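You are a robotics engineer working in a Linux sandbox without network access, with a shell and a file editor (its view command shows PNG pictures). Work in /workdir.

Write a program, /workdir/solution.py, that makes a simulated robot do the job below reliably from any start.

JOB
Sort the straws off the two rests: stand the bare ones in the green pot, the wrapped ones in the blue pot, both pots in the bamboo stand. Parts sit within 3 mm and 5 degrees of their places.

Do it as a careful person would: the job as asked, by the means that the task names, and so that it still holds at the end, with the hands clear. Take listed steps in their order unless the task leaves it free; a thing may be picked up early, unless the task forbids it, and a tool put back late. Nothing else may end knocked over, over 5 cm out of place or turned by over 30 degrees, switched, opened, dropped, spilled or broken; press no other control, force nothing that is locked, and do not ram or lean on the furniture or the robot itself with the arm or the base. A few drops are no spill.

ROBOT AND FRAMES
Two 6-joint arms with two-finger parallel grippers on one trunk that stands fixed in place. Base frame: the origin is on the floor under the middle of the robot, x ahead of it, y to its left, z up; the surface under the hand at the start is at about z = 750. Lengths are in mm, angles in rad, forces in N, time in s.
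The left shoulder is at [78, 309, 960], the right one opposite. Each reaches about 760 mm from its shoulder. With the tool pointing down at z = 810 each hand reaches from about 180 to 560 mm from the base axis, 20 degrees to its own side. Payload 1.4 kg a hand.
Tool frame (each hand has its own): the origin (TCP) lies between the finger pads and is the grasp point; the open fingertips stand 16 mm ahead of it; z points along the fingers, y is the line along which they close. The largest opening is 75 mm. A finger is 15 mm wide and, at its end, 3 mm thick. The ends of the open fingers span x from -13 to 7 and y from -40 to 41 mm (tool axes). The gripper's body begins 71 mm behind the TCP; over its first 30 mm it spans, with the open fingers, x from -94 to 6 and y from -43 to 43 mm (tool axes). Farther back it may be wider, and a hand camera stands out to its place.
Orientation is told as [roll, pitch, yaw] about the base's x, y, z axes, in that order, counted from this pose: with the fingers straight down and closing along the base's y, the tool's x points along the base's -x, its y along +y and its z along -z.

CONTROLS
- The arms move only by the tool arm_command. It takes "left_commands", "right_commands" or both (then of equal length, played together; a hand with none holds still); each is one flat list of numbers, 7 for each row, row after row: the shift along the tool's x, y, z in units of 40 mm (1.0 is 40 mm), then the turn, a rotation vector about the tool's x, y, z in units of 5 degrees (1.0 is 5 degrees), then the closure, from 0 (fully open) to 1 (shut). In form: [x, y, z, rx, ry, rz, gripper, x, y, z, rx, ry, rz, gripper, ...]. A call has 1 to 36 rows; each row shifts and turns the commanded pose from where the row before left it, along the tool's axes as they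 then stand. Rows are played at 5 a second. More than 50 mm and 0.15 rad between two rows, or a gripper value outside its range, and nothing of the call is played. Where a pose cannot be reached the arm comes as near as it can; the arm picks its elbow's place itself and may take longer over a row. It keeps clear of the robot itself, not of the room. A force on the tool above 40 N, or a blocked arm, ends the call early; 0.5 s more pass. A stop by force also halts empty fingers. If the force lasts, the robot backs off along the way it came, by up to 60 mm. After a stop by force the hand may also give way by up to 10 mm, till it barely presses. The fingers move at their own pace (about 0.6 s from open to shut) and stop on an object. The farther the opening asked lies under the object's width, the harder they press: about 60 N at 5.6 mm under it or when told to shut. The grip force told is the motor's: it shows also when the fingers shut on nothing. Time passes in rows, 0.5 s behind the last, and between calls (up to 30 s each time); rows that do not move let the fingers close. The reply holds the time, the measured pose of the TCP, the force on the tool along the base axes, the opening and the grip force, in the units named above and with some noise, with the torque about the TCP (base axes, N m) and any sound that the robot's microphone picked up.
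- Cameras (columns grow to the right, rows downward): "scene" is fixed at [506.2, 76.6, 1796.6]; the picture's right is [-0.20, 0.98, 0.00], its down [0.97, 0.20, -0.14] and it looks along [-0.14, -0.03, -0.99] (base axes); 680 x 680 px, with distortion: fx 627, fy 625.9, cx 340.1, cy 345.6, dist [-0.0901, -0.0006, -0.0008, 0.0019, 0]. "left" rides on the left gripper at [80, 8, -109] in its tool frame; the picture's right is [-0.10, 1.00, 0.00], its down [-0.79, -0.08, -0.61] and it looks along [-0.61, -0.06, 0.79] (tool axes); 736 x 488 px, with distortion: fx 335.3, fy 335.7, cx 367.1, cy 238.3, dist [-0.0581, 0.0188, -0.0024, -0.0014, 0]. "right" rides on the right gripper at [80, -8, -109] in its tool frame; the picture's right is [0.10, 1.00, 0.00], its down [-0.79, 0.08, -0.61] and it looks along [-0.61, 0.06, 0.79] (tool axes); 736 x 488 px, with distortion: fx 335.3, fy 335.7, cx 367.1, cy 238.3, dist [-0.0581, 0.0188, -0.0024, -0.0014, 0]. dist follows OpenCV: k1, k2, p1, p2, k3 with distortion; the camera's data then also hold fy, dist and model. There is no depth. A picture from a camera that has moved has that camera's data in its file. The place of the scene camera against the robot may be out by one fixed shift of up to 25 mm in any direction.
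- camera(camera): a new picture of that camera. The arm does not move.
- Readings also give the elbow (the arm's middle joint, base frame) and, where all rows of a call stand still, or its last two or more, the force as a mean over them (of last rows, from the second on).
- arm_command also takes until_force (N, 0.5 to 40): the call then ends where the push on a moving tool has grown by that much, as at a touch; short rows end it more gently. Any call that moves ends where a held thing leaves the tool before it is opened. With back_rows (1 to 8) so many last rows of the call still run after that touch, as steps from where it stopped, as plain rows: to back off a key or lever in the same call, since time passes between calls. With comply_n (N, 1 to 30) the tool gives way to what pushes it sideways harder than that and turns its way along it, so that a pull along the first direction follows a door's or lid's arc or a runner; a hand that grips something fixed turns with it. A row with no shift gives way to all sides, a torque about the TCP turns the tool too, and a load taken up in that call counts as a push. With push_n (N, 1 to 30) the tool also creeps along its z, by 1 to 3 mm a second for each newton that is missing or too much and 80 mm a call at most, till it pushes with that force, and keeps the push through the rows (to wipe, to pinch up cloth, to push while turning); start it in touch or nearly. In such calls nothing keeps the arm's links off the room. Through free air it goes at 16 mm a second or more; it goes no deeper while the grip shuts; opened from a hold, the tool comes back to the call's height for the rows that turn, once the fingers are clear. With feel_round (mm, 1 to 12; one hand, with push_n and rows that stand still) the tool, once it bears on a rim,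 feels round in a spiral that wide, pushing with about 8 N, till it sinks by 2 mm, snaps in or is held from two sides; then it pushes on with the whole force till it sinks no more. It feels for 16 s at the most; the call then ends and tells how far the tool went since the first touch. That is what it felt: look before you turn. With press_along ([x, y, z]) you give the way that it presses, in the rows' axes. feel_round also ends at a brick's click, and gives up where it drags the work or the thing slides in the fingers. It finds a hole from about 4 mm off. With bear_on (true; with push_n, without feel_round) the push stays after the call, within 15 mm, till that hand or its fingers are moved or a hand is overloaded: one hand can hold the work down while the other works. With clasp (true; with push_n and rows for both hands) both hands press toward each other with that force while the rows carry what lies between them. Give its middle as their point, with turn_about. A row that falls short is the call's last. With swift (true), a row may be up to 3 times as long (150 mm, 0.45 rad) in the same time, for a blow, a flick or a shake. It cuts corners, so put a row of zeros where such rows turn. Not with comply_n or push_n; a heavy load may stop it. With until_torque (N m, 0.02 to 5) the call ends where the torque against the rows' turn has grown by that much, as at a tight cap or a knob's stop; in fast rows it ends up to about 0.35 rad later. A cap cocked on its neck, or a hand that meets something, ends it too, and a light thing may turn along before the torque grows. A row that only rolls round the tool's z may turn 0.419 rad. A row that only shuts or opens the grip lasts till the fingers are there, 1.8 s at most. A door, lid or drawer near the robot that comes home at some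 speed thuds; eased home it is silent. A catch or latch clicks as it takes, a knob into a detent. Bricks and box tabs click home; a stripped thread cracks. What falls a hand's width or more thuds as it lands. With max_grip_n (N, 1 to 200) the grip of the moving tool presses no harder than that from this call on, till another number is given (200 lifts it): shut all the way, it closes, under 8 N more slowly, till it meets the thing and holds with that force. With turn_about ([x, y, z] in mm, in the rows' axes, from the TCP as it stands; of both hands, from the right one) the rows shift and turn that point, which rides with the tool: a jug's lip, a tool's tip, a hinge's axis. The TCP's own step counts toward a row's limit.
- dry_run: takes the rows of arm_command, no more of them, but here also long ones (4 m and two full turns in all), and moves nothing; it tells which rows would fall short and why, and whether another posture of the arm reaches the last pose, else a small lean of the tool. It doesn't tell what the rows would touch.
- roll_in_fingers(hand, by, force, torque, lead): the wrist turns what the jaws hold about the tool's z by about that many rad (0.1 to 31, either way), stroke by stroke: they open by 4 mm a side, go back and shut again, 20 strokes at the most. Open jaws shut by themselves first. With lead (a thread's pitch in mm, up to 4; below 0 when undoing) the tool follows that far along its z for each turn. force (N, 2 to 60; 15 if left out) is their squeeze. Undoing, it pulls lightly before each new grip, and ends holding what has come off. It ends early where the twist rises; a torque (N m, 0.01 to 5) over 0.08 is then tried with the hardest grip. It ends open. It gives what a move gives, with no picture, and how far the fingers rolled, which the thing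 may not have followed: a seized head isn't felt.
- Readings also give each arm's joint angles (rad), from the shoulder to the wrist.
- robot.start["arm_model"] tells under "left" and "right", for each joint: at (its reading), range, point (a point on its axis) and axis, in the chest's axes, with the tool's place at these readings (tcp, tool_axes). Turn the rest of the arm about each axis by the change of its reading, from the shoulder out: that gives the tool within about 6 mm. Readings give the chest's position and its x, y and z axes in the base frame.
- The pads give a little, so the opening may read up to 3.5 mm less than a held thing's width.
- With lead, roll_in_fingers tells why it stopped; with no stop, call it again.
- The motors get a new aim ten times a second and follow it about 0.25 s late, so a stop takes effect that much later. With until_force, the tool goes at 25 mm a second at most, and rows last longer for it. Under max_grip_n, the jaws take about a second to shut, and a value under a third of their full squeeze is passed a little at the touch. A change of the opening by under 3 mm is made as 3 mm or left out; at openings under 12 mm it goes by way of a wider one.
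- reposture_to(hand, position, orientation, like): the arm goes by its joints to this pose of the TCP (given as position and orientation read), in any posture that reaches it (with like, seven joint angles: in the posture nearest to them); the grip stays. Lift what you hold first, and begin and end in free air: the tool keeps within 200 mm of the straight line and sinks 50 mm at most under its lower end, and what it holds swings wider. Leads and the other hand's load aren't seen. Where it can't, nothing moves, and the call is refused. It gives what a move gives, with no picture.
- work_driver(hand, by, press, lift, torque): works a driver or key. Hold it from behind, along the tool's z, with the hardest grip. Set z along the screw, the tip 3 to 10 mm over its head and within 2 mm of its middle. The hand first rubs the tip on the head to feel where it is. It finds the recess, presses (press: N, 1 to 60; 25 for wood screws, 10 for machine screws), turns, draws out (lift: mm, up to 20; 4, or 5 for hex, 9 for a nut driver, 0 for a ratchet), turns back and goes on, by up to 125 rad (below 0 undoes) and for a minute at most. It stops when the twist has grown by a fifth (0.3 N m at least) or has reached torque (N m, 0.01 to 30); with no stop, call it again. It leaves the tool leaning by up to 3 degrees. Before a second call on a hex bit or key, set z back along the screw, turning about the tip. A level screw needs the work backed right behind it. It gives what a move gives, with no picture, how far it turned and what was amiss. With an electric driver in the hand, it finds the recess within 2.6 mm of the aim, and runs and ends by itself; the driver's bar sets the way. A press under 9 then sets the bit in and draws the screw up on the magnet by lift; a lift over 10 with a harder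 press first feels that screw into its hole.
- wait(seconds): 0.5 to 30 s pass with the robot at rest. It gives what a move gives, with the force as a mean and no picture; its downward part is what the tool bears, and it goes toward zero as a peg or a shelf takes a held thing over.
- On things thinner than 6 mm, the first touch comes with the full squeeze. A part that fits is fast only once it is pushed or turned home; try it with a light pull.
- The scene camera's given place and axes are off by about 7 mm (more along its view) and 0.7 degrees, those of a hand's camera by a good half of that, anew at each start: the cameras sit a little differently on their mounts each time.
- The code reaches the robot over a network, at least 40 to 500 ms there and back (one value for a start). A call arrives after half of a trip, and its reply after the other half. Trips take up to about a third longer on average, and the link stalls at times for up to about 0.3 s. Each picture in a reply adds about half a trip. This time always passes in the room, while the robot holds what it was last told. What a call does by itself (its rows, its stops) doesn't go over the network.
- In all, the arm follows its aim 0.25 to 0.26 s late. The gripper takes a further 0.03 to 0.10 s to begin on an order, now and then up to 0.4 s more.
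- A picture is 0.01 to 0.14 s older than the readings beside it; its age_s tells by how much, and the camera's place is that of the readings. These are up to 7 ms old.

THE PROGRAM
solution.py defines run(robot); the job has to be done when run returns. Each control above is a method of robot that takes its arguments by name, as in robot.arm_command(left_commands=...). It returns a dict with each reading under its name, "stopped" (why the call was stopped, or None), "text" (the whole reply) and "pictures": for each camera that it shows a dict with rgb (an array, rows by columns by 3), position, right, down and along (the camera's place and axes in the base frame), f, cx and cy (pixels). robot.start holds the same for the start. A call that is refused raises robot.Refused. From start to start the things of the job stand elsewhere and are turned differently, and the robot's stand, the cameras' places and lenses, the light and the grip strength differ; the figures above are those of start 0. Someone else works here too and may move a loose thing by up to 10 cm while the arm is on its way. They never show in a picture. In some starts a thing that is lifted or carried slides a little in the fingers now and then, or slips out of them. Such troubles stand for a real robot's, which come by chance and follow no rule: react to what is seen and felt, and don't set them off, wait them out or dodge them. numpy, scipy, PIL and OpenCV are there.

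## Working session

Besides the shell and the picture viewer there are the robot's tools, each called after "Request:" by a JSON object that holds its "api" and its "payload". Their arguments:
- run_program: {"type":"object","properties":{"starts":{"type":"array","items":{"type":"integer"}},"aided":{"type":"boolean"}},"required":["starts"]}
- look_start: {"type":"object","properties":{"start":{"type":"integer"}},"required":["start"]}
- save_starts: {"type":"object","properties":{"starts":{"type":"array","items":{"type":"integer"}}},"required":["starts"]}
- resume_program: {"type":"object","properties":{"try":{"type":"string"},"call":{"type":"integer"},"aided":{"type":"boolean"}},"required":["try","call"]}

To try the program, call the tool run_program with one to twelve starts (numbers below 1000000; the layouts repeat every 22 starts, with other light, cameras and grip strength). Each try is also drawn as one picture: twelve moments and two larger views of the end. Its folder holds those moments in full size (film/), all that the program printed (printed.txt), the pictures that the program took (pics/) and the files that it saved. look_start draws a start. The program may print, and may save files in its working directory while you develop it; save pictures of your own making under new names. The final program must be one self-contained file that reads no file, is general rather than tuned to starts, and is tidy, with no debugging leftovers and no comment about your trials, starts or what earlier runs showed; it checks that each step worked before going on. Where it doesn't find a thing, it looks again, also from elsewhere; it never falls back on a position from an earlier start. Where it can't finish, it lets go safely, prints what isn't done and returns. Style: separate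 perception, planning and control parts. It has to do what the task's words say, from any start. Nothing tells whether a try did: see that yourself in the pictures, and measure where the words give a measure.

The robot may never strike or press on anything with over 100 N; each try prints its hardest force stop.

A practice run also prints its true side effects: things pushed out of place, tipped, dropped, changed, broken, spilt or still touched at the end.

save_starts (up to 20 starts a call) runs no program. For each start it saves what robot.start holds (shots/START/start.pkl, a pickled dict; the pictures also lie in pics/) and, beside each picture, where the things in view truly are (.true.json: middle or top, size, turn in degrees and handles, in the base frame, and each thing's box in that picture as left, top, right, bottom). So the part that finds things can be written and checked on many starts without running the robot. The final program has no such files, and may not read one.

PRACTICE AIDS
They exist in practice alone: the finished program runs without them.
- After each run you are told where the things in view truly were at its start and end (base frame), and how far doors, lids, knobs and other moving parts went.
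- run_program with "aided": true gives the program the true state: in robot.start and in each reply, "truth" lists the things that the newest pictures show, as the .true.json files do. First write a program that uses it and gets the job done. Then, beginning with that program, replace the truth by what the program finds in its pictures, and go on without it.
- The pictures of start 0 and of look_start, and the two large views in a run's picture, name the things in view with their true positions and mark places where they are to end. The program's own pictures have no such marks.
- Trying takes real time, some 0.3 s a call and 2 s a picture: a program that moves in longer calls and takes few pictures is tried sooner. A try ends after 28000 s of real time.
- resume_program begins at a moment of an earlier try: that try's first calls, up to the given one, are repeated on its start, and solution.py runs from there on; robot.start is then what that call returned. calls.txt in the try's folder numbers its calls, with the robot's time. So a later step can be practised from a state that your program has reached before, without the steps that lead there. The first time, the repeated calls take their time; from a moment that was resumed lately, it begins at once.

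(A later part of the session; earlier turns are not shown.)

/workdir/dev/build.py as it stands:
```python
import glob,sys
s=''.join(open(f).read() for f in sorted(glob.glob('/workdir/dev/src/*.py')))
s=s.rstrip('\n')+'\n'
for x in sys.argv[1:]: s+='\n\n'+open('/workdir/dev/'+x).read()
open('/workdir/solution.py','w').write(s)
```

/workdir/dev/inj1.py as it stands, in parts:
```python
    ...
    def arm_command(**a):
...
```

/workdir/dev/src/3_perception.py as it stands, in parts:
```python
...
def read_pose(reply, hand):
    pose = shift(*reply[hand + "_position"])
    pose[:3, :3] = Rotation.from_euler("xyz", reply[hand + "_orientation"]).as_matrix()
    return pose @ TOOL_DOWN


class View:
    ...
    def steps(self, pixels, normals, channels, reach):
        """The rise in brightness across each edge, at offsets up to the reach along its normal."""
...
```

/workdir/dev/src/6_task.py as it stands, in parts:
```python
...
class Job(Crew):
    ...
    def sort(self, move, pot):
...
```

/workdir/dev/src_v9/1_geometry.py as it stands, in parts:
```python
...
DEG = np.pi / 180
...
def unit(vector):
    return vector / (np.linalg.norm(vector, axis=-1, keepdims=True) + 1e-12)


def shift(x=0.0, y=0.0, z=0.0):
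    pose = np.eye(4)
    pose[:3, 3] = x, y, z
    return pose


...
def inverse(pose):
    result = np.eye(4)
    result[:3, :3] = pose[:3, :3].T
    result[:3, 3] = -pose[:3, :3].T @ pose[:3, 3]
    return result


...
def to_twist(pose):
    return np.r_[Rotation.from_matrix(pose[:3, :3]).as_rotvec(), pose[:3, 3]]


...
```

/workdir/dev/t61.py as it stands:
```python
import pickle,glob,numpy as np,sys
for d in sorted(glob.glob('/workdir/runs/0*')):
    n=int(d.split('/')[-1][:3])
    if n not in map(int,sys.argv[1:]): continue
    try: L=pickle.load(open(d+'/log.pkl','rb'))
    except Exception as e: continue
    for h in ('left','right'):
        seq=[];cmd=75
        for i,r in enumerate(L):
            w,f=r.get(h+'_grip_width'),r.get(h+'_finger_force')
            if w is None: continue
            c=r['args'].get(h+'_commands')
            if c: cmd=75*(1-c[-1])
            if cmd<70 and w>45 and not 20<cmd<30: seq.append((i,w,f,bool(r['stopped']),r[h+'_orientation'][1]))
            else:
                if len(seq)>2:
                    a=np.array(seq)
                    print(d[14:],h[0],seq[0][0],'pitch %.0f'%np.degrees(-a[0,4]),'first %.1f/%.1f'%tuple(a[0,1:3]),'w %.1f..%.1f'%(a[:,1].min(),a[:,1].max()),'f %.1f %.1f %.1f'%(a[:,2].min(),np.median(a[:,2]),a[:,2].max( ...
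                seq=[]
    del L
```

Request:
{"api": "run_program", "payload": {"starts": [4004,4005,4006,4007,4008,4009,4010,4011,4012,4013,4014,4015]}}

```text
start 4004: the program ran to its end; ended at 770 s after 379 calls; force stops 0; side effects: none; picture: runs/052_start4004/film.png
truly, at the start (base frame, mm): green paper pot middle [578.0, -66.0, 824.0], turned 13.0 degrees; bare straw middle [428.0, 243.0, 771.0], turned -88.0 degrees; bare straw middle [418.0, 336.0, 771.0], turned -88.0 degrees; bare straw middle [465.0, -221.0, 771.0], turned -101.0 degrees; bare straw middle [447.0, -312.0, 771.0], turned -101.0 degrees; bare straw middle [420.0, 181.0, 772.0], turned -88.0 degrees; bare straw middle [469.0, -253.0, 771.0], turned -101.0 degrees; bare straw middle [413.0, 273.0, 771.0], turned -88.0 degrees; blue paper pot middle [633.0, 70.0, 824.0], turned -74.0 degrees; sleeved straw middle [425.0, 305.0, 772.0], turned -88.0 degrees; sleeved straw middle [456.0, -346.0, 772.0], turned -101.0 degrees; sleeved straw middle [422.0, 212.0, 772.0], turned -88.0 degrees; sleeved straw middle [486.0, -194.0, 772.0], turned -101.0 degrees; sleeved straw middle [463.0, -284.0, 772.0], turned -101.0 degrees; bamboo stand middle [445.0, 20.0, 765.0], turned -90.0 degrees; straw rest middle [463.0, -268.0, 761.0], turned -101.0 degrees
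truly, at the end (base frame, mm): green paper pot middle [445.0, -43.0, 832.0], turned 7.0 degrees; bare straw middle [461.0, -58.0, 859.0], turned -121.0 degrees; bare straw middle [467.0, -50.0, 860.0], turned -134.0 degrees; bare straw middle [457.0, -37.0, 860.0], turned -67.0 degrees; bare straw middle [457.0, -24.0, 859.0], turned -77.0 degrees; bare straw middle [463.0, -43.0, 860.0], turned -151.0 degrees; bare straw middle [460.0, -30.0, 858.0], turned -69.0 degrees; bare straw middle [453.0, -58.0, 857.0], turned -125.0 degrees; blue paper pot middle [445.0, 82.0, 832.0], turned -81.0 degrees; sleeved straw middle [460.0, 66.0, 868.0], turned -118.0 degrees; sleeved straw middle [421.0, 92.0, 870.0], turned -79.0 degrees; sleeved straw middle [462.0, 78.0, 865.0], turned -117.0 degrees; sleeved straw middle [462.0, 97.0, 867.0], turned -87.0 degrees; sleeved straw middle [421.0, 77.0, 869.0], turned -88.0 degrees; straw rest middle [421.0, 258.0, 761.0], turned -88.0 degrees
Done.

start 4005: the program ran to its end; ended at 773 s after 403 calls; force stops 0; side effects: none; picture: runs/052_start4005/film.png
truly, at the start (base frame, mm): green paper pot middle [686.0, -57.0, 824.0], turned 60.0 degrees; bare straw middle [424.0, 193.0, 771.0], turned -89.0 degrees; bare straw middle [416.0, 286.0, 771.0], turned -89.0 degrees; bare straw middle [471.0, -308.0, 771.0], turned -75.0 degrees; bare straw middle [495.0, -397.0, 771.0], turned -75.0 degrees; bare straw middle [415.0, 131.0, 772.0], turned -89.0 degrees; bare straw middle [488.0, -335.0, 771.0], turned -75.0 degrees; bare straw middle [409.0, 224.0, 771.0], turned -89.0 degrees; blue paper pot middle [633.0, 74.0, 824.0], turned 47.0 degrees; sleeved straw middle [422.0, 255.0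, 772.0], turned -89.0 degrees; sleeved straw middle [517.0, -423.0, 772.0], turned -75.0 degrees; sleeved straw middle [417.0, 162.0, 772.0], turned -89.0 degrees; sleeved straw middle [477.0, -274.0, 772.0], turned -75.0 degrees; sleeved straw middle [497.0, -365.0, 772.0], turned -75.0 degrees; straw rest middle [417.0, 208.0, 761.0], turned -89.0 degrees; straw rest middle [490.0, -351.0, 761.0], turned -75.0 degrees
truly, at the end (base frame, mm): green paper pot middle [445.0, -92.0, 832.0], turned 77.0 degrees; bare straw middle [441.0, -110.0, 857.0], turned -110.0 degrees; bare straw middle [444.0, -69.0, 859.0], turned -104.0 degrees; bare straw middle [465.0, -81.0, 860.0], turned -51.0 degrees; bare straw middle [457.0, -84.0, 857.0], turned -50.0 degrees; bare straw middle [427.0, -88.0, 857.0], turned -93.0 degrees; bare straw middle [456.0, -77.0, 858.0], turned -58.0 degrees; bare straw middle [434.0, -114.0, 860.0], turned -117.0 degrees; blue paper pot middle [444.0, 32.0, 832.0], turned 26.0 degrees; sleeved straw middle [460.0, 35.0, 867.0], turned -138.0 degrees; sleeved straw middle [461.0, 20.0, 867.0], turned -79.0 degrees; sleeved straw middle [463.0, 28.0, 866.0], turned -158.0 degrees; sleeved straw middle [451.0, 58.0, 870.0], turned -81.0 degrees; sleeved straw middle [467.0, 40.0, 869.0], turned -74.0 degrees; straw rest middle [490.0, -351.0, 761.0], turned -75.0 degrees
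Done.

start 4006: the program ran to its end; ended at 731 s after 376 calls; force stops 0; side effects: none; picture: runs/052_start4006/film.png
truly, at the start (base frame, mm): green paper pot middle [569.0, -91.0, 824.0], turned 127.0 degrees; bare straw middle [412.0, 224.0, 771.0], turned -89.0 degrees; bare straw middle [405.0, 317.0, 771.0], turned -89.0 degrees; bare straw middle [485.0, -295.0, 771.0], turned -109.0 degrees; bare straw middle [454.0, -382.0, 771.0], turned -109.0 degrees; bare straw middle [402.0, 162.0, 771.0], turned -89.0 degrees; bare straw middle [484.0, -327.0, 771.0], turned -109.0 degrees; bare straw middle [398.0, 255.0, 771.0], turned -89.0 degrees; blue paper pot middle [627.0, 36.0, 824.0], turned -156.0 degrees; sleeved straw middle [411.0, 286.0, 772.0], turned -89.0 degrees; sleeved straw middle [458.0, -416.0, 772.0], turned -109.0 degrees; sleeved straw middle [405.0, 193.0, 772.0], turned -89.0 degrees; sleeved straw middle [509.0, -270.0, 772.0], turned -109.0 degrees; sleeved straw middle [474.0, -356.0, 772.0], turned -109.0 degrees; straw rest middle [406.0, 239.0, 761.0], turned -89.0 degrees; straw rest middle [476.0, -341.0, 761.0], turned -109.0 degrees
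truly, at the end (base frame, mm): green paper pot middle [396.0, -92.0, 832.0], turned 151.0 degrees; bare straw middle [416.0, -97.0, 859.0], turned -102.0 degrees; bare straw middle [419.0, -77.0, 862.0], turned -99.0 degrees; bare straw middle [407.0, -82.0, 856.0], turned -32.0 degrees; bare straw middle [398.0, -71.0, 859.0], turned -37.0 degrees; bare straw middle [417.0, -89.0, 858.0], turned -119.0 degrees; bare straw middle [404.0, -74.0, 858.0], turned -62.0 degrees; bare straw middle [405.0, -109.0, 857.0], turned -103.0 degrees; blue paper pot middle [395.0, 33.0, 832.0], turned 168.0 degrees; sleeved straw middle [401.0, 12.0, 868.0], turned -137.0 degrees; sleeved straw middle [414.0, 18.0, 870.0], turned -108.0 degrees; sleeved straw middle [398.0, 20.0, 867.0], turned -155.0 degrees; sleeved straw middle [393.0, 13.0, 866.0], turned -127.0 degrees; sleeved straw middle [410.0, 11.0, 870.0], turned -84.0 degrees; straw rest middle [476.0, -341.0, 761.0], turned -109.0 degrees; straw rest middle [406.0, 240.0, 761.0], turned -90.0 degrees
Done.

start 4007: the program ran to its end; ended at 754 s after 380 calls; force stops 0; side effects: none; picture: runs/052_start4007/film.png
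truly, at the start (base frame, mm): green paper pot middle [563.0, -171.0, 824.0], turned -171.0 degrees; bare straw middle [481.0, 180.0, 771.0], turned -87.0 degrees; bare straw middle [469.0, 272.0, 771.0], turned -87.0 degrees; bare straw middle [424.0, -328.0, 771.0], turned -89.0 degrees; bare straw middle [426.0, -421.0, 771.0], turned -89.0 degrees; bare straw middle [474.0, 117.0, 771.0], turned -87.0 degrees; bare straw middle [434.0, -358.0, 771.0], turned -89.0 degrees; bare straw middle [465.0, 210.0, 771.0], turned -87.0 degrees; blue paper pot middle [695.0, -21.0, 824.0], turned 58.0 degrees; sleeved straw middle [476.0, 242.0, 772.0], turned -87.0 degrees; sleeved straw middle [441.0, -451.0, 772.0], turned -89.0 degrees; sleeved straw middle [475.0, 148.0, 772.0], turned -87.0 degrees; sleeved straw middle [438.0, -296.0, 772.0], turned -89.0 degrees; sleeved straw middle [435.0, -389.0, 772.0], turned -89.0 degrees; straw rest middle [432.0, -374.0, 761.0], turned -89.0 degrees; bamboo stand middle [445.0, -80.0, 765.0], turned -90.0 degrees
truly, at the end (base frame, mm): green paper pot middle [444.0, -141.0, 832.0], turned -157.0 degrees; bare straw middle [455.0, -156.0, 857.0], turned -116.0 degrees; bare straw middle [456.0, -121.0, 860.0], turned -120.0 degrees; bare straw middle [466.0, -136.0, 860.0], turned -62.0 degrees; bare straw middle [458.0, -134.0, 856.0], turned -66.0 degrees; bare straw middle [450.0, -134.0, 860.0], turned -121.0 degrees; bare straw middle [449.0, -120.0, 859.0], turned -64.0 degrees; bare straw middle [454.0, -127.0, 860.0], turned -113.0 degrees; blue paper pot middle [444.0, -17.0, 832.0], turned 38.0 degrees; sleeved straw middle [426.0, -38.0, 871.0], turned -135.0 degrees; sleeved straw middle [448.0, -31.0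, 867.0], turned -111.0 degrees; sleeved straw middle [453.0, -36.0, 867.0], turned -152.0 degrees; sleeved straw middle [444.0, -39.0, 868.0], turned -106.0 degrees; sleeved straw middle [437.0, -35.0, 866.0], turned -91.0 degrees; straw rest middle [432.0, -374.0, 761.0], turned -89.0 degrees
Done.

start 4008: the program ran to its end; ended at 734 s after 384 calls; force stops 0; side effects: none; picture: runs/052_start4008/film.png
truly, at the start (base frame, mm): green paper pot middle [589.0, -145.0, 824.0], turned 82.0 degrees; bare straw middle [429.0, 179.0, 771.0], turned -91.0 degrees; bare straw middle [425.0, 272.0, 771.0], turned -91.0 degrees; bare straw middle [424.0, -357.0, 771.0], turned -90.0 degrees; bare straw middle [423.0, -450.0, 771.0], turned -90.0 degrees; bare straw middle [416.0, 117.0, 771.0], turned -91.0 degrees; bare straw middle [433.0, -388.0, 771.0], turned -90.0 degrees; bare straw middle [415.0, 210.0, 771.0], turned -91.0 degrees; blue paper pot middle [579.0, -26.0, 824.0], turned -92.0 degrees; sleeved straw middle [429.0, 241.0, 772.0], turned -91.0 degrees; sleeved straw middle [438.0, -481.0, 772.0], turned -90.0 degrees; sleeved straw middle [420.0, 148.0, 772.0], turned -91.0 degrees; sleeved straw middle [438.0, -326.0, 772.0], turned -90.0 degrees; sleeved straw middle [434.0, -419.0, 772.0], turned -90.0 degrees; straw rest middle [423.0, 195.0, 761.0], turned -91.0 degrees; straw rest middle [431.0, -403.0, 761.0], turned -90.0 degrees
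truly, at the end (base frame, mm): green paper pot middle [395.0, -143.0, 832.0], turned 106.0 degrees; bare straw middle [369.0, -142.0, 861.0], turned -111.0 degrees; bare straw middle [382.0, -120.0, 861.0], turned -111.0 degrees; bare straw middle [413.0, -127.0, 861.0], turned -50.0 degrees; bare straw middle [398.0, -121.0, 860.0], turned -50.0 degrees; bare straw middle [418.0, -132.0, 861.0], turned -104.0 degrees; bare straw middle [403.0, -129.0, 857.0], turned -50.0 degrees; bare straw middle [412.0, -145.0, 857.0], turned -107.0 degrees; blue paper pot middle [394.0, -17.0, 832.0], turned -88.0 degrees; sleeved straw middle [393.0, -40.0, 868.0], turned -123.0 degrees; sleeved straw middle [413.0, -10.0, 866.0], turned -57.0 degrees; sleeved straw middle [399.0, -35.0, 866.0], turned -113.0 degrees; sleeved straw middle [420.0, -17.0, 870.0], turned -49.0 degrees; sleeved straw middle [396.0, 9.0, 868.0], turned -57.0 degrees; straw rest middle [431.0, -403.0, 761.0], turned -90.0 degrees
Done.

start 4009: the program ran to its end; ended at 828 s after 387 calls; force stops 0; side effects: none; picture: runs/052_start4009/film.png
truly, at the start (base frame, mm): green paper pot middle [648.0, -75.0, 824.0], turned 127.0 degrees; bare straw middle [545.0, 234.0, 771.0], turned -93.0 degrees; bare straw middle [544.0, 327.0, 771.0], turned -93.0 degrees; bare straw middle [495.0, -295.0, 771.0], turned -96.0 degrees; bare straw middle [485.0, -388.0, 771.0], turned -96.0 degrees; bare straw middle [531.0, 172.0, 771.0], turned -93.0 degrees; bare straw middle [501.0, -327.0, 771.0], turned -96.0 degrees; bare straw middle [532.0, 265.0, 771.0], turned -93.0 degrees; blue paper pot middle [712.0, 56.0, 824.0], turned -99.0 degrees; sleeved straw middle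 [547.0, 296.0, 772.0], turned -93.0 degrees; sleeved straw middle [497.0, -420.0, 772.0], turned -96.0 degrees; sleeved straw middle [536.0, 203.0, 772.0], turned -93.0 degrees; sleeved straw middle [513.0, -266.0, 772.0], turned -96.0 degrees; sleeved straw middle [499.0, -358.0, 772.0], turned -96.0 degrees; straw rest middle [540.0, 249.0, 761.0], turned -93.0 degrees; straw rest middle [497.0, -342.0, 761.0], turned -96.0 degrees
truly, at the end (base frame, mm): green paper pot middle [494.0, -93.0, 832.0], turned 100.0 degrees; bare straw middle [496.0, -111.0, 857.0], turned -148.0 degrees; bare straw middle [501.0, -107.0, 857.0], turned -132.0 degrees; bare straw middle [509.0, -111.0, 859.0], turned -93.0 degrees; bare straw middle [512.0, -104.0, 859.0], turned -107.0 degrees; bare straw middle [502.0, -100.0, 858.0], turned -158.0 degrees; bare straw middle [518.0, -93.0, 860.0], turned -97.0 degrees; bare straw middle [512.0, -97.0, 859.0], turned -160.0 degrees; blue paper pot middle [494.0, 33.0, 832.0], turned -108.0 degrees; sleeved straw middle [512.0, 28.0, 866.0], turned -117.0 degrees; sleeved straw middle [465.0, 29.0, 872.0], turned -92.0 degrees; sleeved straw middle [519.0, 38.0, 870.0], turned -132.0 degrees; sleeved straw middle [488.0, 52.0, 866.0], turned -68.0 degrees; sleeved straw middle [505.0, 51.0, 866.0], turned -68.0 degrees; straw rest middle [497.0, -342.0, 761.0], turned -96.0 degrees
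Done.

start 4010: the program ran to its end; ended at 1000 s after 487 calls; force stops 0; side effects: none; picture: runs/052_start4010/film.png
truly, at the start (base frame, mm): green paper pot middle [631.0, -262.0, 824.0], turned 39.0 degrees; bare straw middle [483.0, 135.0, 771.0], turned -92.0 degrees; bare straw middle [480.0, 228.0, 771.0], turned -92.0 degrees; bare straw middle [487.0, -415.0, 771.0], turned -71.0 degrees; bare straw middle [517.0, -503.0, 771.0], turned -71.0 degrees; bare straw middle [470.0, 73.0, 771.0], turned -92.0 degrees; bare straw middle [507.0, -441.0, 771.0], turned -71.0 degrees; bare straw middle [470.0, 167.0, 771.0], turned -92.0 degrees; blue paper pot middle [734.0, -100.0, 824.0], turned 34.0 degrees; sleeved straw middle [484.0, 197.0, 772.0], turned -92.0 degrees; sleeved straw middle [541.0, -527.0, 772.0], turned -71.0 degrees; sleeved straw middle [474.0, 104.0, 772.0], turned -92.0 degrees; sleeved straw middle [491.0, -380.0, 772.0], turned -71.0 degrees; sleeved straw middle [517.0, -470.0, 772.0], turned -71.0 degrees; straw rest middle [477.0, 151.0, 761.0], turned -92.0 degrees; straw rest middle [509.0, -456.0, 761.0], turned -71.0 degrees
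truly, at the end (base frame, mm): green paper pot middle [493.0, -192.0, 832.0], turned 60.0 degrees; bare straw middle [496.0, -171.0, 859.0], turned -119.0 degrees; bare straw middle [487.0, -168.0, 860.0], turned -119.0 degrees; bare straw middle [509.0, -200.0, 857.0], turned -69.0 degrees; bare straw middle [495.0, -179.0, 861.0], turned -66.0 degrees; bare straw middle [501.0, -177.0, 857.0], turned -141.0 degrees; bare straw middle [508.0, -193.0, 856.0], turned -81.0 degrees; bare straw middle [508.0, -178.0, 858.0], turned -109.0 degrees; blue paper pot middle [494.0, -69.0, 832.0], turned 26.0 degrees; sleeved straw middle [474.0, -69.0, 867.0], turned -119.0 degrees; sleeved straw middle [468.0, -80.0, 872.0], turned -95.0 degrees; sleeved straw middle [481.0, -85.0, 866.0], turned -137.0 degrees; sleeved straw middle [500.0, -42.0, 870.0], turned -108.0 degrees; sleeved straw middle [488.0, -95.0, 870.0], turned -107.0 degrees; straw rest middle [509.0, -456.0, 761.0], turned -71.0 degrees
Done.

start 4011: the program ran to its end; ended at 823 s after 426 calls; force stops 0; side effects: none; picture: runs/052_start4011/film.png
truly, at the start (base frame, mm): green paper pot middle [541.0, -33.0, 824.0], turned 179.0 degrees; bare straw middle [423.0, 230.0, 771.0], turned -92.0 degrees; bare straw middle [419.0, 323.0, 771.0], turned -92.0 degrees; bare straw middle [461.0, -229.0, 771.0], turned -87.0 degrees; bare straw middle [466.0, -322.0, 771.0], turned -87.0 degrees; bare straw middle [411.0, 168.0, 771.0], turned -92.0 degrees; bare straw middle [472.0, -259.0, 771.0], turned -87.0 degrees; bare straw middle [410.0, 261.0, 771.0], turned -92.0 degrees; blue paper pot middle [553.0, 81.0, 824.0], turned 164.0 degrees; sleeved straw middle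 [424.0, 292.0, 772.0], turned -92.0 degrees; sleeved straw middle [482.0, -352.0, 772.0], turned -87.0 degrees; sleeved straw middle [415.0, 199.0, 772.0], turned -92.0 degrees; sleeved straw middle [474.0, -197.0, 772.0], turned -87.0 degrees; sleeved straw middle [474.0, -290.0, 772.0], turned -87.0 degrees; straw rest middle [417.0, 245.0, 761.0], turned -92.0 degrees; straw rest middle [470.0, -275.0, 761.0], turned -87.0 degrees
truly, at the end (base frame, mm): green paper pot middle [394.0, -94.0, 832.0], turned 174.0 degrees; bare straw middle [406.0, -106.0, 857.0], turned -151.0 degrees; bare straw middle [398.0, -115.0, 859.0], turned -131.0 degrees; bare straw middle [407.0, -88.0, 856.0], turned -87.0 degrees; bare straw middle [409.0, -77.0, 859.0], turned -69.0 degrees; bare straw middle [403.0, -82.0, 859.0], turned -132.0 degrees; bare straw middle [401.0, -75.0, 858.0], turned -65.0 degrees; bare straw middle [418.0, -104.0, 861.0], turned -124.0 degrees; blue paper pot middle [395.0, 33.0, 832.0], turned 126.0 degrees; sleeved straw middle [404.0, 9.0, 870.0], turned -147.0 degrees; sleeved straw middle [408.0, 21.0, 868.0], turned -127.0 degrees; sleeved straw middle [406.0, 28.0, 868.0], turned -151.0 degrees; sleeved straw middle [413.0, 30.0, 866.0], turned -127.0 degrees; sleeved straw middle [411.0, 13.0, 870.0], turned -133.0 degrees; straw rest middle [417.0, 245.0, 761.0], turned -92.0 degrees; straw rest middle [470.0, -275.0, 761.0], turned -87.0 degrees
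Done.

start 4012: the program ran to its end; ended at 834 s after 387 calls; force stops 0; side effects: none; picture: runs/052_start4012/film.png
truly, at the start (base frame, mm): green paper pot middle [665.0, -51.0, 824.0], turned 24.0 degrees; bare straw middle [494.0, 283.0, 771.0], turned -85.0 degrees; bare straw middle [480.0, 375.0, 771.0], turned -85.0 degrees; bare straw middle [480.0, -223.0, 771.0], turned -97.0 degrees; bare straw middle [469.0, -315.0, 771.0], turned -97.0 degrees; bare straw middle [489.0, 220.0, 771.0], turned -85.0 degrees; bare straw middle [486.0, -255.0, 771.0], turned -97.0 degrees; bare straw middle [478.0, 312.0, 771.0], turned -85.0 degrees; blue paper pot middle [625.0, 118.0, 824.0], turned -59.0 degrees; sleeved straw middle [488.0, 344.0, 772.0], turned -85.0 degrees; sleeved straw middle [480.0, -348.0, 772.0], turned -97.0 degrees; sleeved straw middle [489.0, 251.0, 772.0], turned -85.0 degrees; sleeved straw middle [499.0, -194.0, 772.0], turned -97.0 degrees; sleeved straw middle [483.0, -286.0, 772.0], turned -97.0 degrees; straw rest middle [487.0, 297.0, 761.0], turned -85.0 degrees; straw rest middle [482.0, -270.0, 761.0], turned -97.0 degrees
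truly, at the end (base frame, mm): green paper pot middle [444.0, -43.0, 832.0], turned 59.0 degrees; bare straw middle [463.0, -43.0, 858.0], turned -77.0 degrees; bare straw middle [459.0, -50.0, 856.0], turned -78.0 degrees; bare straw middle [457.0, -25.0, 859.0], turned -25.0 degrees; bare straw middle [452.0, -21.0, 860.0], turned -28.0 degrees; bare straw middle [455.0, -43.0, 858.0], turned -93.0 degrees; bare straw middle [463.0, -31.0, 859.0], turned -24.0 degrees; bare straw middle [457.0, -57.0, 858.0], turned -78.0 degrees; blue paper pot middle [445.0, 83.0, 832.0], turned -70.0 degrees; sleeved straw middle [448.0, 56.0, 870.0], turned -115.0 degrees; sleeved straw middle [455.0, 62.0, 869.0], turned -75.0 degrees; sleeved straw middle [461.0, 68.0, 867.0], turned -134.0 degrees; sleeved straw middle [464.0, 80.0, 866.0], turned -79.0 degrees; sleeved straw middle [458.0, 76.0, 866.0], turned -62.0 degrees; straw rest middle [482.0, -270.0, 761.0], turned -97.0 degrees
Done.

start 4013: the program ran to its end; ended at 787 s after 356 calls; force stops 0; side effects: none; picture: runs/052_start4013/film.png
truly, at the start (base frame, mm): green paper pot middle [623.0, -72.0, 824.0], turned 38.0 degrees; bare straw middle [471.0, 280.0, 771.0], turned -89.0 degrees; bare straw middle [462.0, 373.0, 771.0], turned -89.0 degrees; bare straw middle [488.0, -294.0, 771.0], turned -119.0 degrees; bare straw middle [443.0, -375.0, 771.0], turned -119.0 degrees; bare straw middle [462.0, 218.0, 771.0], turned -89.0 degrees; bare straw middle [482.0, -326.0, 771.0], turned -119.0 degrees; bare straw middle [456.0, 311.0, 771.0], turned -89.0 degrees; blue paper pot middle [683.0, 71.0, 824.0], turned 164.0 degrees; sleeved straw middle [468.0, 342.0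, 772.0], turned -89.0 degrees; sleeved straw middle [441.0, -410.0, 772.0], turned -119.0 degrees; sleeved straw middle [464.0, 249.0, 772.0], turned -89.0 degrees; sleeved straw middle [516.0, -274.0, 772.0], turned -119.0 degrees; sleeved straw middle [467.0, -353.0, 772.0], turned -119.0 degrees; straw rest middle [472.0, -338.0, 761.0], turned -119.0 degrees; straw rest middle [464.0, 296.0, 761.0], turned -89.0 degrees
truly, at the end (base frame, mm): green paper pot middle [444.0, -92.0, 832.0], turned 36.0 degrees; bare straw middle [459.0, -92.0, 857.0], turned -127.0 degrees; bare straw middle [455.0, -87.0, 861.0], turned -146.0 degrees; bare straw middle [454.0, -70.0, 859.0], turned -88.0 degrees; bare straw middle [463.0, -79.0, 860.0], turned -66.0 degrees; bare straw middle [450.0, -77.0, 859.0], turned -130.0 degrees; bare straw middle [464.0, -86.0, 859.0], turned -56.0 degrees; bare straw middle [461.0, -103.0, 859.0], turned -109.0 degrees; blue paper pot middle [444.0, 34.0, 832.0], turned 147.0 degrees; sleeved straw middle [461.0, 27.0, 866.0], turned -126.0 degrees; sleeved straw middle [413.0, 29.0, 872.0], turned -92.0 degrees; sleeved straw middle [462.0, 16.0, 869.0], turned -131.0 degrees; sleeved straw middle [438.0, 10.0, 869.0], turned -88.0 degrees; sleeved straw middle [417.0, 23.0, 872.0], turned -90.0 degrees; straw rest middle [472.0, -338.0, 761.0], turned -119.0 degrees; straw rest middle [464.0, 296.0, 761.0], turned -89.0 degrees
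Done.

start 4014: the program ran to its end; ended at 1147 s after 556 calls; force stops 0; side effects: none; picture: runs/052_start4014/film.png
truly, at the start (base frame, mm): green paper pot middle [630.0, -97.0, 824.0], turned -33.0 degrees; bare straw middle [541.0, 179.0, 771.0], turned -90.0 degrees; bare straw middle [535.0, 272.0, 771.0], turned -90.0 degrees; bare straw middle [557.0, -276.0, 771.0], turned -94.0 degrees; bare straw middle [551.0, -369.0, 771.0], turned -94.0 degrees; bare straw middle [531.0, 117.0, 771.0], turned -90.0 degrees; bare straw middle [565.0, -308.0, 771.0], turned -94.0 degrees; bare straw middle [527.0, 210.0, 771.0], turned -90.0 degrees; blue paper pot middle [726.0, 36.0, 824.0], turned -158.0 degrees; sleeved straw middle [541.0, 241.0, 772.0], turned -90.0 degrees; sleeved straw middle [564.0, -401.0, 772.0], turned -94.0 degrees; sleeved straw middle [534.0, 148.0, 772.0], turned -90.0 degrees; sleeved straw middle [574.0, -246.0, 772.0], turned -94.0 degrees; sleeved straw middle [564.0, -339.0, 772.0], turned -94.0 degrees; straw rest middle [535.0, 195.0, 761.0], turned -90.0 degrees
truly, at the end (base frame, mm): green paper pot middle [496.0, -143.0, 832.0], turned -32.0 degrees; bare straw middle [502.0, -128.0, 857.0], turned -115.0 degrees; bare straw middle [515.0, -133.0, 858.0], turned -118.0 degrees; bare straw middle [505.0, -146.0, 858.0], turned -102.0 degrees; bare straw middle [510.0, -151.0, 857.0], turned -112.0 degrees; bare straw middle [513.0, -161.0, 860.0], turned -113.0 degrees; bare straw middle [500.0, -166.0, 860.0], turned -69.0 degrees; bare straw middle [486.0, -127.0, 857.0], turned -136.0 degrees; blue paper pot middle [495.0, -18.0, 832.0], turned 179.0 degrees; sleeved straw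 middle [478.0, 5.0, 871.0], turned -138.0 degrees; sleeved straw middle [494.0, 1.0, 866.0], turned -99.0 degrees; sleeved straw middle [504.0, -41.0, 869.0], turned -133.0 degrees; sleeved straw middle [487.0, -3.0, 868.0], turned -168.0 degrees; sleeved straw middle [486.0, 5.0, 868.0], turned -134.0 degrees
Trouble: the green pot is out of reach
Done.

start 4015: the program ran to its end; ended at 1119 s after 508 calls; force stops 0; side effects: none; picture: runs/052_start4015/film.png
truly, at the start (base frame, mm): green paper pot middle [721.0, -92.0, 824.0], turned -155.0 degrees; bare straw middle [522.0, 238.0, 771.0], turned -91.0 degrees; bare straw middle [517.0, 331.0, 771.0], turned -91.0 degrees; bare straw middle [559.0, -223.0, 771.0], turned -88.0 degrees; bare straw middle [562.0, -316.0, 771.0], turned -88.0 degrees; bare straw middle [510.0, 176.0, 771.0], turned -91.0 degrees; bare straw middle [570.0, -254.0, 771.0], turned -88.0 degrees; bare straw middle [508.0, 269.0, 771.0], turned -91.0 degrees; blue paper pot middle [625.0, 57.0, 824.0], turned 56.0 degrees; sleeved straw middle [522.0, 300.0, 772.0], turned -91.0 degrees; sleeved straw middle [578.0, -346.0, 772.0], turned -88.0 degrees; sleeved straw middle [514.0, 207.0, 772.0], turned -91.0 degrees; sleeved straw middle [572.0, -192.0, 772.0], turned -88.0 degrees; sleeved straw middle [571.0, -285.0, 772.0], turned -88.0 degrees; bamboo stand middle [495.0, -30.0, 765.0], turned -90.0 degrees; straw rest middle [516.0, 254.0, 761.0], turned -91.0 degrees
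truly, at the end (base frame, mm): green paper pot middle [495.0, -91.0, 832.0], turned 171.0 degrees; bare straw middle [508.0, -105.0, 857.0], turned -153.0 degrees; bare straw middle [514.0, -100.0, 858.0], turned -160.0 degrees; bare straw middle [513.0, -88.0, 858.0], turned -105.0 degrees; bare straw middle [500.0, -106.0, 860.0], turned -104.0 degrees; bare straw middle [494.0, -110.0, 857.0], turned -170.0 degrees; bare straw middle [503.0, -112.0, 860.0], turned -107.0 degrees; bare straw middle [488.0, -113.0, 859.0], turned -169.0 degrees; blue paper pot middle [496.0, 32.0, 832.0], turned 55.0 degrees; sleeved straw middle [519.0, 23.0, 869.0], turned -113.0 degrees; sleeved straw middle [491.0, 52.0, 866.0], turned -56.0 degrees; sleeved straw middle [509.0, 15.0, 867.0], turned -103.0 degrees; sleeved straw middle [484.0, 18.0, 865.0], turned -66.0 degrees; sleeved straw middle [469.0, 31.0, 869.0], turned -52.0 degrees
Done.
```

```bash
cd /workdir/dev; python t61.py 52; grep -h squeeze ../runs/052*/dev.txt | cut -c1-70 | paste - - ; grep -h "#\|TROUBLE" ../runs/052*/dev.txt | cut -c1-150; grep -h placed ../runs/052*/dev.txt | tr '\n' ';'
```

```text
052_start4004 l 348 pitch 68 first 67.0/2.3 w 61.4..67.0 f 2.3 3.6 5.0 stops []
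052_start4004 r 300 pitch 66 first 67.4/2.0 w 61.4..67.4 f 2.0 3.6 5.3 stops [301]
052_start4005 l 379 pitch 66 first 66.4/1.8 w 63.2..66.4 f 1.8 3.7 4.2 stops [379, 380]
052_start4005 r 331 pitch 72 first 66.4/1.9 w 63.2..66.4 f 1.9 3.8 4.5 stops [331, 332]
052_start4006 l 349 pitch 74 first 68.1/0.1 w 60.0..68.1 f 0.1 1.8 7.6 stops [349, 350]
052_start4006 r 306 pitch 67 first 66.3/8.2 w 63.3..66.3 f 3.0 3.8 8.2 stops [307]
052_start4007 l 352 pitch 67 first 69.5/5.8 w 63.4..69.5 f 1.7 3.7 5.8 stops [353, 354]
052_start4007 r 307 pitch 67 first 67.4/2.1 w 62.2..67.4 f 2.1 4.3 4.9 stops []
052_start4008 l 353 pitch 68 first 67.2/1.2 w 63.8..67.2 f 1.2 2.9 3.2 stops [353, 354]
052_start4008 r 306 pitch 70 first 67.4/1.6 w 64.0..67.4 f 1.6 3.1 3.5 stops [306, 307]
052_start4009 l 361 pitch 70 first 67.3/1.4 w 64.0..67.3 f 1.4 3.2 3.8 stops [361, 362]
052_start4009 r 320 pitch 69 first 67.3/1.4 w 64.0..67.3 f 1.4 3.0 3.3 stops [320, 321]
052_start4010 l 458 pitch 66 first 66.4/1.7 w 63.4..66.4 f 1.7 4.2 4.6 stops [458, 459]
052_start4010 r 48 pitch 65 first 66.8/2.0 w 63.4..66.8 f 2.0 3.3 3.9 stops [48, 49]
052_start4010 r 83 pitch 65 first 67.3/1.2 w 63.0..67.3 f 1.2 3.5 4.1 stops [83, 84]
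052_start4010 r 411 pitch 65 first 66.4/1.9 w 63.4..66.4 f 1.9 3.9 4.6 stops [411, 412]
052_start4011 l 399 pitch 68 first 66.2/1.9 w 63.4..66.2 f 0.1 2.0 2.6 stops [400]
052_start4011 r 349 pitch 68 first 65.8/3.5 w 64.3..65.8 f 2.7 3.5 4.2 stops [349]
052_start4012 l 363 pitch 64 first 67.5/1.4 w 64.3..67.5 f 1.4 3.3 3.7 stops [363]
052_start4012 r 316 pitch 74 first 67.3/1.5 w 64.1..67.3 f 1.5 3.1 3.6 stops [316]
052_start4013 l 323 pitch 67 first 66.8/2.0 w 63.7..66.8 f 2.0 3.3 3.9 stops [324]
052_start4013 r 282 pitch 69 first 67.9/2.0 w 63.7..67.9 f 0.0 1.8 2.3 stops [282, 283]
052_start4014 l 51 pitch 62 first 67.3/0.6 w 63.5..67.3 f 0.6 1.7 2.0 stops []
052_start4014 l 524 pitch 68 first 67.3/0.7 w 63.9..67.3 f 0.7 2.1 2.5 stops [525]
052_start4014 r 479 pitch 61 first 62.9/22.9 w 62.9..63.2 f 3.1 3.6 22.9 stops [480]
052_start4015 l 479 pitch 69 first 66.4/1.8 w 64.0..66.4 f 1.8 3.1 3.6 stops [480]
052_start4015 r 46 pitch 63 first 66.4/2.3 w 64.0..66.4 f 2.3 3.2 3.7 stops [46, 47]
052_start4015 r 435 pitch 66 first 66.4/2.2 w 64.0..66.4 f 2.2 3.4 4.1 stops [435]
  squeeze 302 71.0/0.5 67.4/2.0 61.4/5.3 63.6/3.7	  squeeze 350 70.8/0.7 67.0/2.3 61.4/5.0 61.4/4.6
  squeeze 333 71.1/0.5 66.4/1.9 63.2/3.5 63.2/3.6	  squeeze 381 71.1/0.7 66.4/1.8 63.2/4.0 63.2/3.8
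  squeeze 308 71.1/1.1 66.3/8.2 63.3/3.8 63.3/4.2	  squeeze 351 71.1/0.4 68.1/0.1 60.0/7.6 63.6/1.6
  squeeze 309 71.0/1.0 67.4/2.1 62.2/4.0 62.2/4.7	  squeeze 354 71.0/0.9 69.5/5.8 64.5/1.7 63.4/4.0
  squeeze 308 71.0/0.5 67.4/1.6 64.0/3.2 64.0/3.4	  squeeze 355 71.0/0.3 67.2/1.2 63.8/2.3 63.8/3.1
  squeeze 322 71.0/0.8 67.3/1.4 64.0/3.3 64.0/3.0	  squeeze 363 71.0/0.6 67.3/1.4 64.0/3.5 64.0/3.3
  squeeze 50 71.1/0.2 66.8/2.0 63.4/3.2 63.4/3.9	  squeeze 85 71.1/0.8 67.3/1.2 63.0/3.5 63.0/3.8
  squeeze 413 71.1/0.4 66.4/1.9 63.4/4.6 63.4/3.8	  squeeze 460 71.1/0.3 66.4/1.7 63.4/3.9 63.4/3.6
  squeeze 351 71.0/1.1 65.8/3.5 64.3/4.0 64.3/4.2	  squeeze 401 69.8/1.1 66.2/1.9 63.4/0.1 63.7/2.1
  squeeze 318 71.1/0.8 67.3/1.5 64.1/2.7 64.1/3.0	  squeeze 365 71.1/0.7 67.5/1.4 64.3/3.7 64.3/3.4
  squeeze 284 71.0/0.1 67.9/2.0 63.7/0.0 64.0/1.9	  squeeze 325 69.6/1.0 66.8/2.0 63.7/3.1 63.7/3.3
  squeeze 53 71.0/0.6 67.3/0.6 63.5/1.1 63.9/1.7	  squeeze 481 71.0/0.4 62.9/22.9 63.2/4.1 63.2/3.2
  squeeze 526 71.0/0.5 67.3/0.7 63.9/2.2 63.9/2.5	  squeeze 48 71.2/0.3 66.4/2.3 64.0/3.4 64.0/3.1
  squeeze 437 71.2/0.3 66.4/2.2 64.0/3.4 64.0/3.7	  squeeze 481 71.2/0.1 66.4/1.8 64.0/2.7 64.0/3.6
TROUBLE 274 the green pot is out of reach
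  placed [-0.5  0.1  0.2];  placed [0.1 0.2 0.3];  placed [0.3 0.1 0.4];  placed [-0.4  0.3  0.1];  placed [ 0.6 -0.2  0. ];  placed [ 0.7 -1.8  1.8];  placed [-0.8  0.8  0.1];  placed [-0.8  0.6  0.4];  placed [-0.3 -0.8  0.4];  placed [-0.2  0.1  0.2];  placed [-0.5 -0.8  0.2];  placed [-0.7  0.8  0.2];  placed [ 1.4 -0.3  0.2];  placed [ 0.1 -0.2  0.2];  placed [-1.8 -0.   0.1];  placed [-0.3 -1.3  0.3];  placed [-0.9 -1.7  0.4];  placed [ 0.5 -0.5  1.6];  placed [-0.8 -0.4  0.1];  placed [0.5 0.3 0.2];  placed [-0.3  0.7  1.6];  placed [-0.8  1.9  0.6];  placed [-1.  -0.7  0.9];  placed [ 0.6 -0.7  0.4];  placed [ 0.5 -0.   1. ];  placed [0.8 0.6 0.2];  placed [-0.2  1.1  0.3];  placed [ 1.1 -0.9  0.4];
```

```bash
cd /workdir/dev; cat > g3.py <<'EOF'
import collections
def run(robot):
    def go(o,n=3,h='right',**k):
        r=robot.arm_command(**{h+'_commands':[0,0,0,0,0,0,1-o/75]*n},**k)
        return r[h+'_grip_width'],r[h+'_finger_force'],r['clock']
    for n in (1,3):
        out=[]
        for rep in range(14):
            t=go(75,2,max_grip_n=200)[2]
            for o in (71.3,67.5,63.8,60.1,56.4):
                w,f,t2=go(o,n); r=robot.wait(seconds=0.5)
                out.append((w-o,f,r['right_grip_width']-o,t2-t)); t=r['clock']
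        a=np.array(out)
        print(n,np.percentile(a,[0,5,25,50,75,95,100],axis=0).round(1).T.tolist())
        print('  odd',[tuple(x.round(1).tolist()) for x in a if abs(x[0])>1.2 or abs(x[2])>1.2 or x[1]>1])
EOF
python build.py g3.py
```

```text
(no output)
```

Request:
{"api": "resume_program", "payload": {"try": "037_start3002", "call": 45}}

```text
start 3002: the program ran to its end; ended at 430 s after 308 calls; force stops 0; side effects: none; picture: runs/053_start3002/film.png
truly, at the start (base frame, mm): green paper pot middle [630.0, -97.0, 824.0], turned -33.0 degrees; bare straw middle [541.0, 179.0, 771.0], turned -90.0 degrees; bare straw middle [535.0, 272.0, 771.0], turned -90.0 degrees; bare straw middle [557.0, -276.0, 771.0], turned -94.0 degrees; bare straw middle [551.0, -369.0, 771.0], turned -94.0 degrees; bare straw middle [531.0, 117.0, 771.0], turned -90.0 degrees; bare straw middle [565.0, -308.0, 771.0], turned -94.0 degrees; bare straw middle [527.0, 210.0, 771.0], turned -90.0 degrees; blue paper pot middle [726.0, 36.0, 824.0], turned -158.0 degrees; sleeved straw middle [541.0, 241.0, 772.0], turned -90.0 degrees; sleeved straw middle [564.0, -401.0, 772.0], turned -94.0 degrees; sleeved straw middle [534.0, 148.0, 772.0], turned -90.0 degrees; sleeved straw middle [574.0, -246.0, 772.0], turned -94.0 degrees; sleeved straw middle [564.0, -339.0, 772.0], turned -94.0 degrees; straw rest middle [535.0, 195.0, 761.0], turned -90.0 degrees
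truly, at the end (base frame, mm): green paper pot middle [630.0, -97.0, 824.0], turned -33.0 degrees; bare straw middle [541.0, 179.0, 771.0], turned -90.0 degrees; bare straw middle [535.0, 272.0, 771.0], turned -90.0 degrees; bare straw middle [557.0, -276.0, 771.0], turned -94.0 degrees; bare straw middle [531.0, 117.0, 771.0], turned -90.0 degrees; bare straw middle [565.0, -308.0, 771.0], turned -94.0 degrees; bare straw middle [527.0, 210.0, 771.0], turned -90.0 degrees; blue paper pot middle [726.0, 36.0, 824.0], turned -158.0 degrees; sleeved straw middle [541.0, 241.0, 772.0], turned -90.0 degrees; sleeved straw middle [534.0, 148.0, 772.0], turned -90.0 degrees; sleeved straw middle [574.0, -246.0, 772.0], turned -94.0 degrees; sleeved straw middle [564.0, -339.0, 772.0], turned -94.0 degrees; bamboo stand middle [495.0, -80.0, 765.0], turned -90.0 degrees; straw rest middle [562.0, -323.0, 761.0], turned -94.0 degrees; straw rest middle [535.0, 195.0, 761.0], turned -90.0 degrees
1 [[-0.3, -0.3, -0.3, -0.2, 0.1, 0.5, 0.5], [0.0, 0.0, 0.0, 0.1, 0.1, 0.2, 0.2], [-0.3, -0.3, -0.3, -0.2, 0.1, 0.5, 0.5], [0.7, 0.8, 0.8, 1.0, 1.3, 1.3, 1.3]]
  odd []
3 [[-0.3, -0.3, -0.3, -0.2, 0.1, 0.5, 0.5], [0.0, 0.0, 0.0, 0.1, 0.1, 0.1, 0.2], [-0.3, -0.3, -0.3, -0.2, 0.1, 0.5, 0.5], [1.1, 1.1, 1.2, 1.2, 1.2, 1.4, 1.8]]
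  odd []
```

```bash
cd /workdir/dev; cat > g4.py <<'EOF'
def ladder(robot,steps,cap,aims,reps,n=3):
    P0=read_pose(robot.start,'left');S=dict(cmd=P0)
    def go(o,n=3,**k):
        t=to_twist(inverse(S['cmd'])@P0);S['cmd']=P0
        r=robot.arm_command(left_commands=[*map(float,t[3:]/40),*map(float,t[:3]/(5*DEG)),1-o/75]+[0,0,0,0,0,0,1-o/75]*(n-1),**k)
        if r['stopped']: S['cmd']=read_pose(r,'left')
        return r['left_grip_width'],r['left_finger_force'],bool(r['stopped']),'crack' in r['text']
    for aim in aims:
        out=[]
        for rep in range(reps):
            R=[go(o,n,max_grip_n=cap) for o in steps(aim)]+[go(aim,3)];go(75,2)
            out.append([min(r[0] for r in R),max(r[1] for r in R),R[-1][0],R[-1][1],R[-2][2]])
            if any(r[3] for r in R): print('CRACK',aim,rep,R);return
        a=np.array(out,float)
        print(aim,'minw %.1f maxf %.1f end w %.1f..%.1f f %.1f %.1f %.1f stops %d'%(a[:,0].min(),a[:,1].max(),a[:,2].min(),a[:,2].max(),*np.percentile(a[:,3],[0,50,100]),a[:,4].sum()))
EOF
cp g4.py g5.py; cat >> g5.py <<'EOF'
def run(robot): ladder(robot,lambda a:np.linspace(75,a,4)[1:],200,(64,63,62,61,60,59,58,57),20)
EOF
python build.py g5.py
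```

```text
(no output)
```

Request:
{"api": "resume_program", "payload": {"try": "037_start3002", "call": 45}}

```text
start 3002: the program ran to its end; ended at 465 s after 315 calls; force stops 0; side effects: sort pot blue broken; picture: runs/054_start3002/film.png
truly, at the start (base frame, mm): green paper pot middle [630.0, -97.0, 824.0], turned -33.0 degrees; bare straw middle [541.0, 179.0, 771.0], turned -90.0 degrees; bare straw middle [535.0, 272.0, 771.0], turned -90.0 degrees; bare straw middle [557.0, -276.0, 771.0], turned -94.0 degrees; bare straw middle [551.0, -369.0, 771.0], turned -94.0 degrees; bare straw middle [531.0, 117.0, 771.0], turned -90.0 degrees; bare straw middle [565.0, -308.0, 771.0], turned -94.0 degrees; bare straw middle [527.0, 210.0, 771.0], turned -90.0 degrees; blue paper pot middle [726.0, 36.0, 824.0], turned -158.0 degrees; sleeved straw middle [541.0, 241.0, 772.0], turned -90.0 degrees; sleeved straw middle [564.0, -401.0, 772.0], turned -94.0 degrees; sleeved straw middle [534.0, 148.0, 772.0], turned -90.0 degrees; sleeved straw middle [574.0, -246.0, 772.0], turned -94.0 degrees; sleeved straw middle [564.0, -339.0, 772.0], turned -94.0 degrees; straw rest middle [535.0, 195.0, 761.0], turned -90.0 degrees
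truly, at the end (base frame, mm): green paper pot middle [630.0, -97.0, 824.0], turned -33.0 degrees; bare straw middle [541.0, 179.0, 771.0], turned -90.0 degrees; bare straw middle [535.0, 272.0, 771.0], turned -90.0 degrees; bare straw middle [557.0, -276.0, 771.0], turned -94.0 degrees; bare straw middle [531.0, 117.0, 771.0], turned -90.0 degrees; bare straw middle [565.0, -308.0, 771.0], turned -94.0 degrees; bare straw middle [527.0, 210.0, 771.0], turned -90.0 degrees; blue paper pot middle [725.0, 36.0, 824.0], turned -165.0 degrees; sleeved straw middle [541.0, 241.0, 772.0], turned -90.0 degrees; sleeved straw middle [534.0, 148.0, 772.0], turned -90.0 degrees; sleeved straw middle [574.0, -246.0, 772.0], turned -94.0 degrees; sleeved straw middle [564.0, -339.0, 772.0], turned -94.0 degrees; bamboo stand middle [495.0, -80.0, 765.0], turned -90.0 degrees; straw rest middle [562.0, -323.0, 761.0], turned -94.0 degrees; straw rest middle [535.0, 195.0, 761.0], turned -90.0 degrees
64 minw 62.2 maxf 3.4 end w 62.2..63.9 f 1.6 2.3 2.8 stops 20
63 minw 61.2 maxf 5.1 end w 61.2..63.2 f 1.6 2.5 5.1 stops 20
62 minw 60.5 maxf 5.9 end w 60.5..62.2 f 1.9 2.7 3.5 stops 20
CRACK 61 2 [(70.0, 0.0, False, False), (64.9, 0.9, True, False), (59.5, 38.7, True, True), (61.2, 2.8, False, False)]
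```

```bash
cd /workdir/dev; cp g4.py g5.py; cat >> g5.py <<'EOF'
def run(robot): ladder(robot,lambda a:[a],200,(65,64,63,62,61,60,59,58,57),25,5)
EOF
python build.py g5.py
```

```text
(no output)
```

Request:
{"api": "resume_program", "payload": {"try": "037_start3002", "call": 45}}

```text
start 3002: the program ran to its end; ended at 1020 s after 675 calls; force stops 0; side effects: none; picture: runs/055_start3002/film.png
truly, at the start (base frame, mm): green paper pot middle [630.0, -97.0, 824.0], turned -33.0 degrees; bare straw middle [541.0, 179.0, 771.0], turned -90.0 degrees; bare straw middle [535.0, 272.0, 771.0], turned -90.0 degrees; bare straw middle [557.0, -276.0, 771.0], turned -94.0 degrees; bare straw middle [551.0, -369.0, 771.0], turned -94.0 degrees; bare straw middle [531.0, 117.0, 771.0], turned -90.0 degrees; bare straw middle [565.0, -308.0, 771.0], turned -94.0 degrees; bare straw middle [527.0, 210.0, 771.0], turned -90.0 degrees; blue paper pot middle [726.0, 36.0, 824.0], turned -158.0 degrees; sleeved straw middle [541.0, 241.0, 772.0], turned -90.0 degrees; sleeved straw middle [564.0, -401.0, 772.0], turned -94.0 degrees; sleeved straw middle [534.0, 148.0, 772.0], turned -90.0 degrees; sleeved straw middle [574.0, -246.0, 772.0], turned -94.0 degrees; sleeved straw middle [564.0, -339.0, 772.0], turned -94.0 degrees; straw rest middle [535.0, 195.0, 761.0], turned -90.0 degrees
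truly, at the end (base frame, mm): green paper pot middle [630.0, -97.0, 824.0], turned -33.0 degrees; bare straw middle [541.0, 179.0, 771.0], turned -90.0 degrees; bare straw middle [535.0, 272.0, 771.0], turned -90.0 degrees; bare straw middle [557.0, -276.0, 771.0], turned -94.0 degrees; bare straw middle [531.0, 117.0, 771.0], turned -90.0 degrees; bare straw middle [565.0, -308.0, 771.0], turned -94.0 degrees; bare straw middle [527.0, 210.0, 771.0], turned -90.0 degrees; blue paper pot middle [734.0, 34.0, 824.0], turned -164.0 degrees; sleeved straw middle [541.0, 241.0, 772.0], turned -90.0 degrees; sleeved straw middle [534.0, 148.0, 772.0], turned -90.0 degrees; sleeved straw middle [574.0, -246.0, 772.0], turned -94.0 degrees; sleeved straw middle [564.0, -339.0, 772.0], turned -94.0 degrees; bamboo stand middle [495.0, -80.0, 765.0], turned -90.0 degrees; straw rest middle [562.0, -323.0, 761.0], turned -94.0 degrees; straw rest middle [535.0, 195.0, 761.0], turned -90.0 degrees
65 minw 65.3 maxf 2.9 end w 65.3..65.6 f 1.3 2.0 2.9 stops 0
64 minw 63.9 maxf 3.4 end w 63.9..64.6 f 2.0 2.7 3.4 stops 7
63 minw 63.2 maxf 4.0 end w 63.2..63.6 f 1.7 2.4 3.6 stops 3
62 minw 60.2 maxf 4.3 end w 60.2..62.6 f 0.1 2.8 4.1 stops 12
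61 minw 61.5 maxf 2.7 end w 61.5..61.5 f 1.4 2.2 2.7 stops 0
60 minw 59.8 maxf 3.4 end w 59.8..60.5 f 2.2 2.7 3.4 stops 10
59 minw 57.5 maxf 5.1 end w 57.5..59.5 f 2.4 3.5 5.1 stops 1
58 minw 58.1 maxf 4.5 end w 58.1..58.8 f 3.2 3.9 4.5 stops 0
57 minw 57.5 maxf 5.6 end w 57.5..57.8 f 4.1 4.5 5.6 stops 0
```

```bash
cd /workdir/dev; cat > g4.py <<'EOF'
def ladder(robot,variants,reps,deep=3):
    P0=read_pose(robot.start,'left');S=dict(cmd=P0,P=P0);rnd=np.random.default_rng(1)
    def go(o,n=3,**k):
        t=to_twist(inverse(S['cmd'])@S['P']);S['cmd']=S['P']
        r=robot.arm_command(left_commands=[*map(float,t[3:]/40),*map(float,t[:3]/(5*DEG)),1-o/75]+[0,0,0,0,0,0,1-o/75]*(n-1),**k)
        if r['stopped']: S['cmd']=read_pose(r,'left')
        return r['left_grip_width'],r['left_finger_force'],bool(r['stopped']),'crack' in r['text']
    for cap,aim in variants:
        out=[]
        for rep in range(reps):
            if rep%5==0:
                T=[t['centre'] for t in robot.camera(camera='scene')['truth'] if 'blue' in t['name']][0]
                S['P']=shift(*(np.array([T[0]-726,T[1]-36,0])+deep*unit(P0[:3,2]*[1,1,0])))@P0;go(75,3)
            R=[go(aim,int(rnd.integers(1,4)),max_grip_n=cap),go(aim,1),go(aim,3)];go(75,2)
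            out.append([min(r[0] for r in R),max(r[1] for r in R),R[-1][0],R[-1][1],any(r[2] for r in R)])
            if any(r[3] for r in R): print('CRACK',cap,aim,rep,R);return
        a=np.array(out,float)
        print(cap,aim,'minw',np.sort(a[:,0])[:4],'maxf',np.sort(a[:,1])[-3:],'end w %.1f..%.1f f %.1f %.1f %.1f stops %d'%(a[:,2].min(),a[:,2].max(),*np.percentile(a[:,3],[0,50,100]),a[:,4].sum()),T[:2])
EOF
cp g4.py g5.py; cat >> g5.py <<'EOF'
def run(robot): ladder(robot,[(200,66),(200,65.5),(200,65),(200,64.5),(200,64),(2,64.5),(3,64.5),(4,64.5),(1,0),(2,0),(200,63),(200,62),(200,61),(200,60)],25)
EOF
python build.py g5.py
```

```text
(no output)
```

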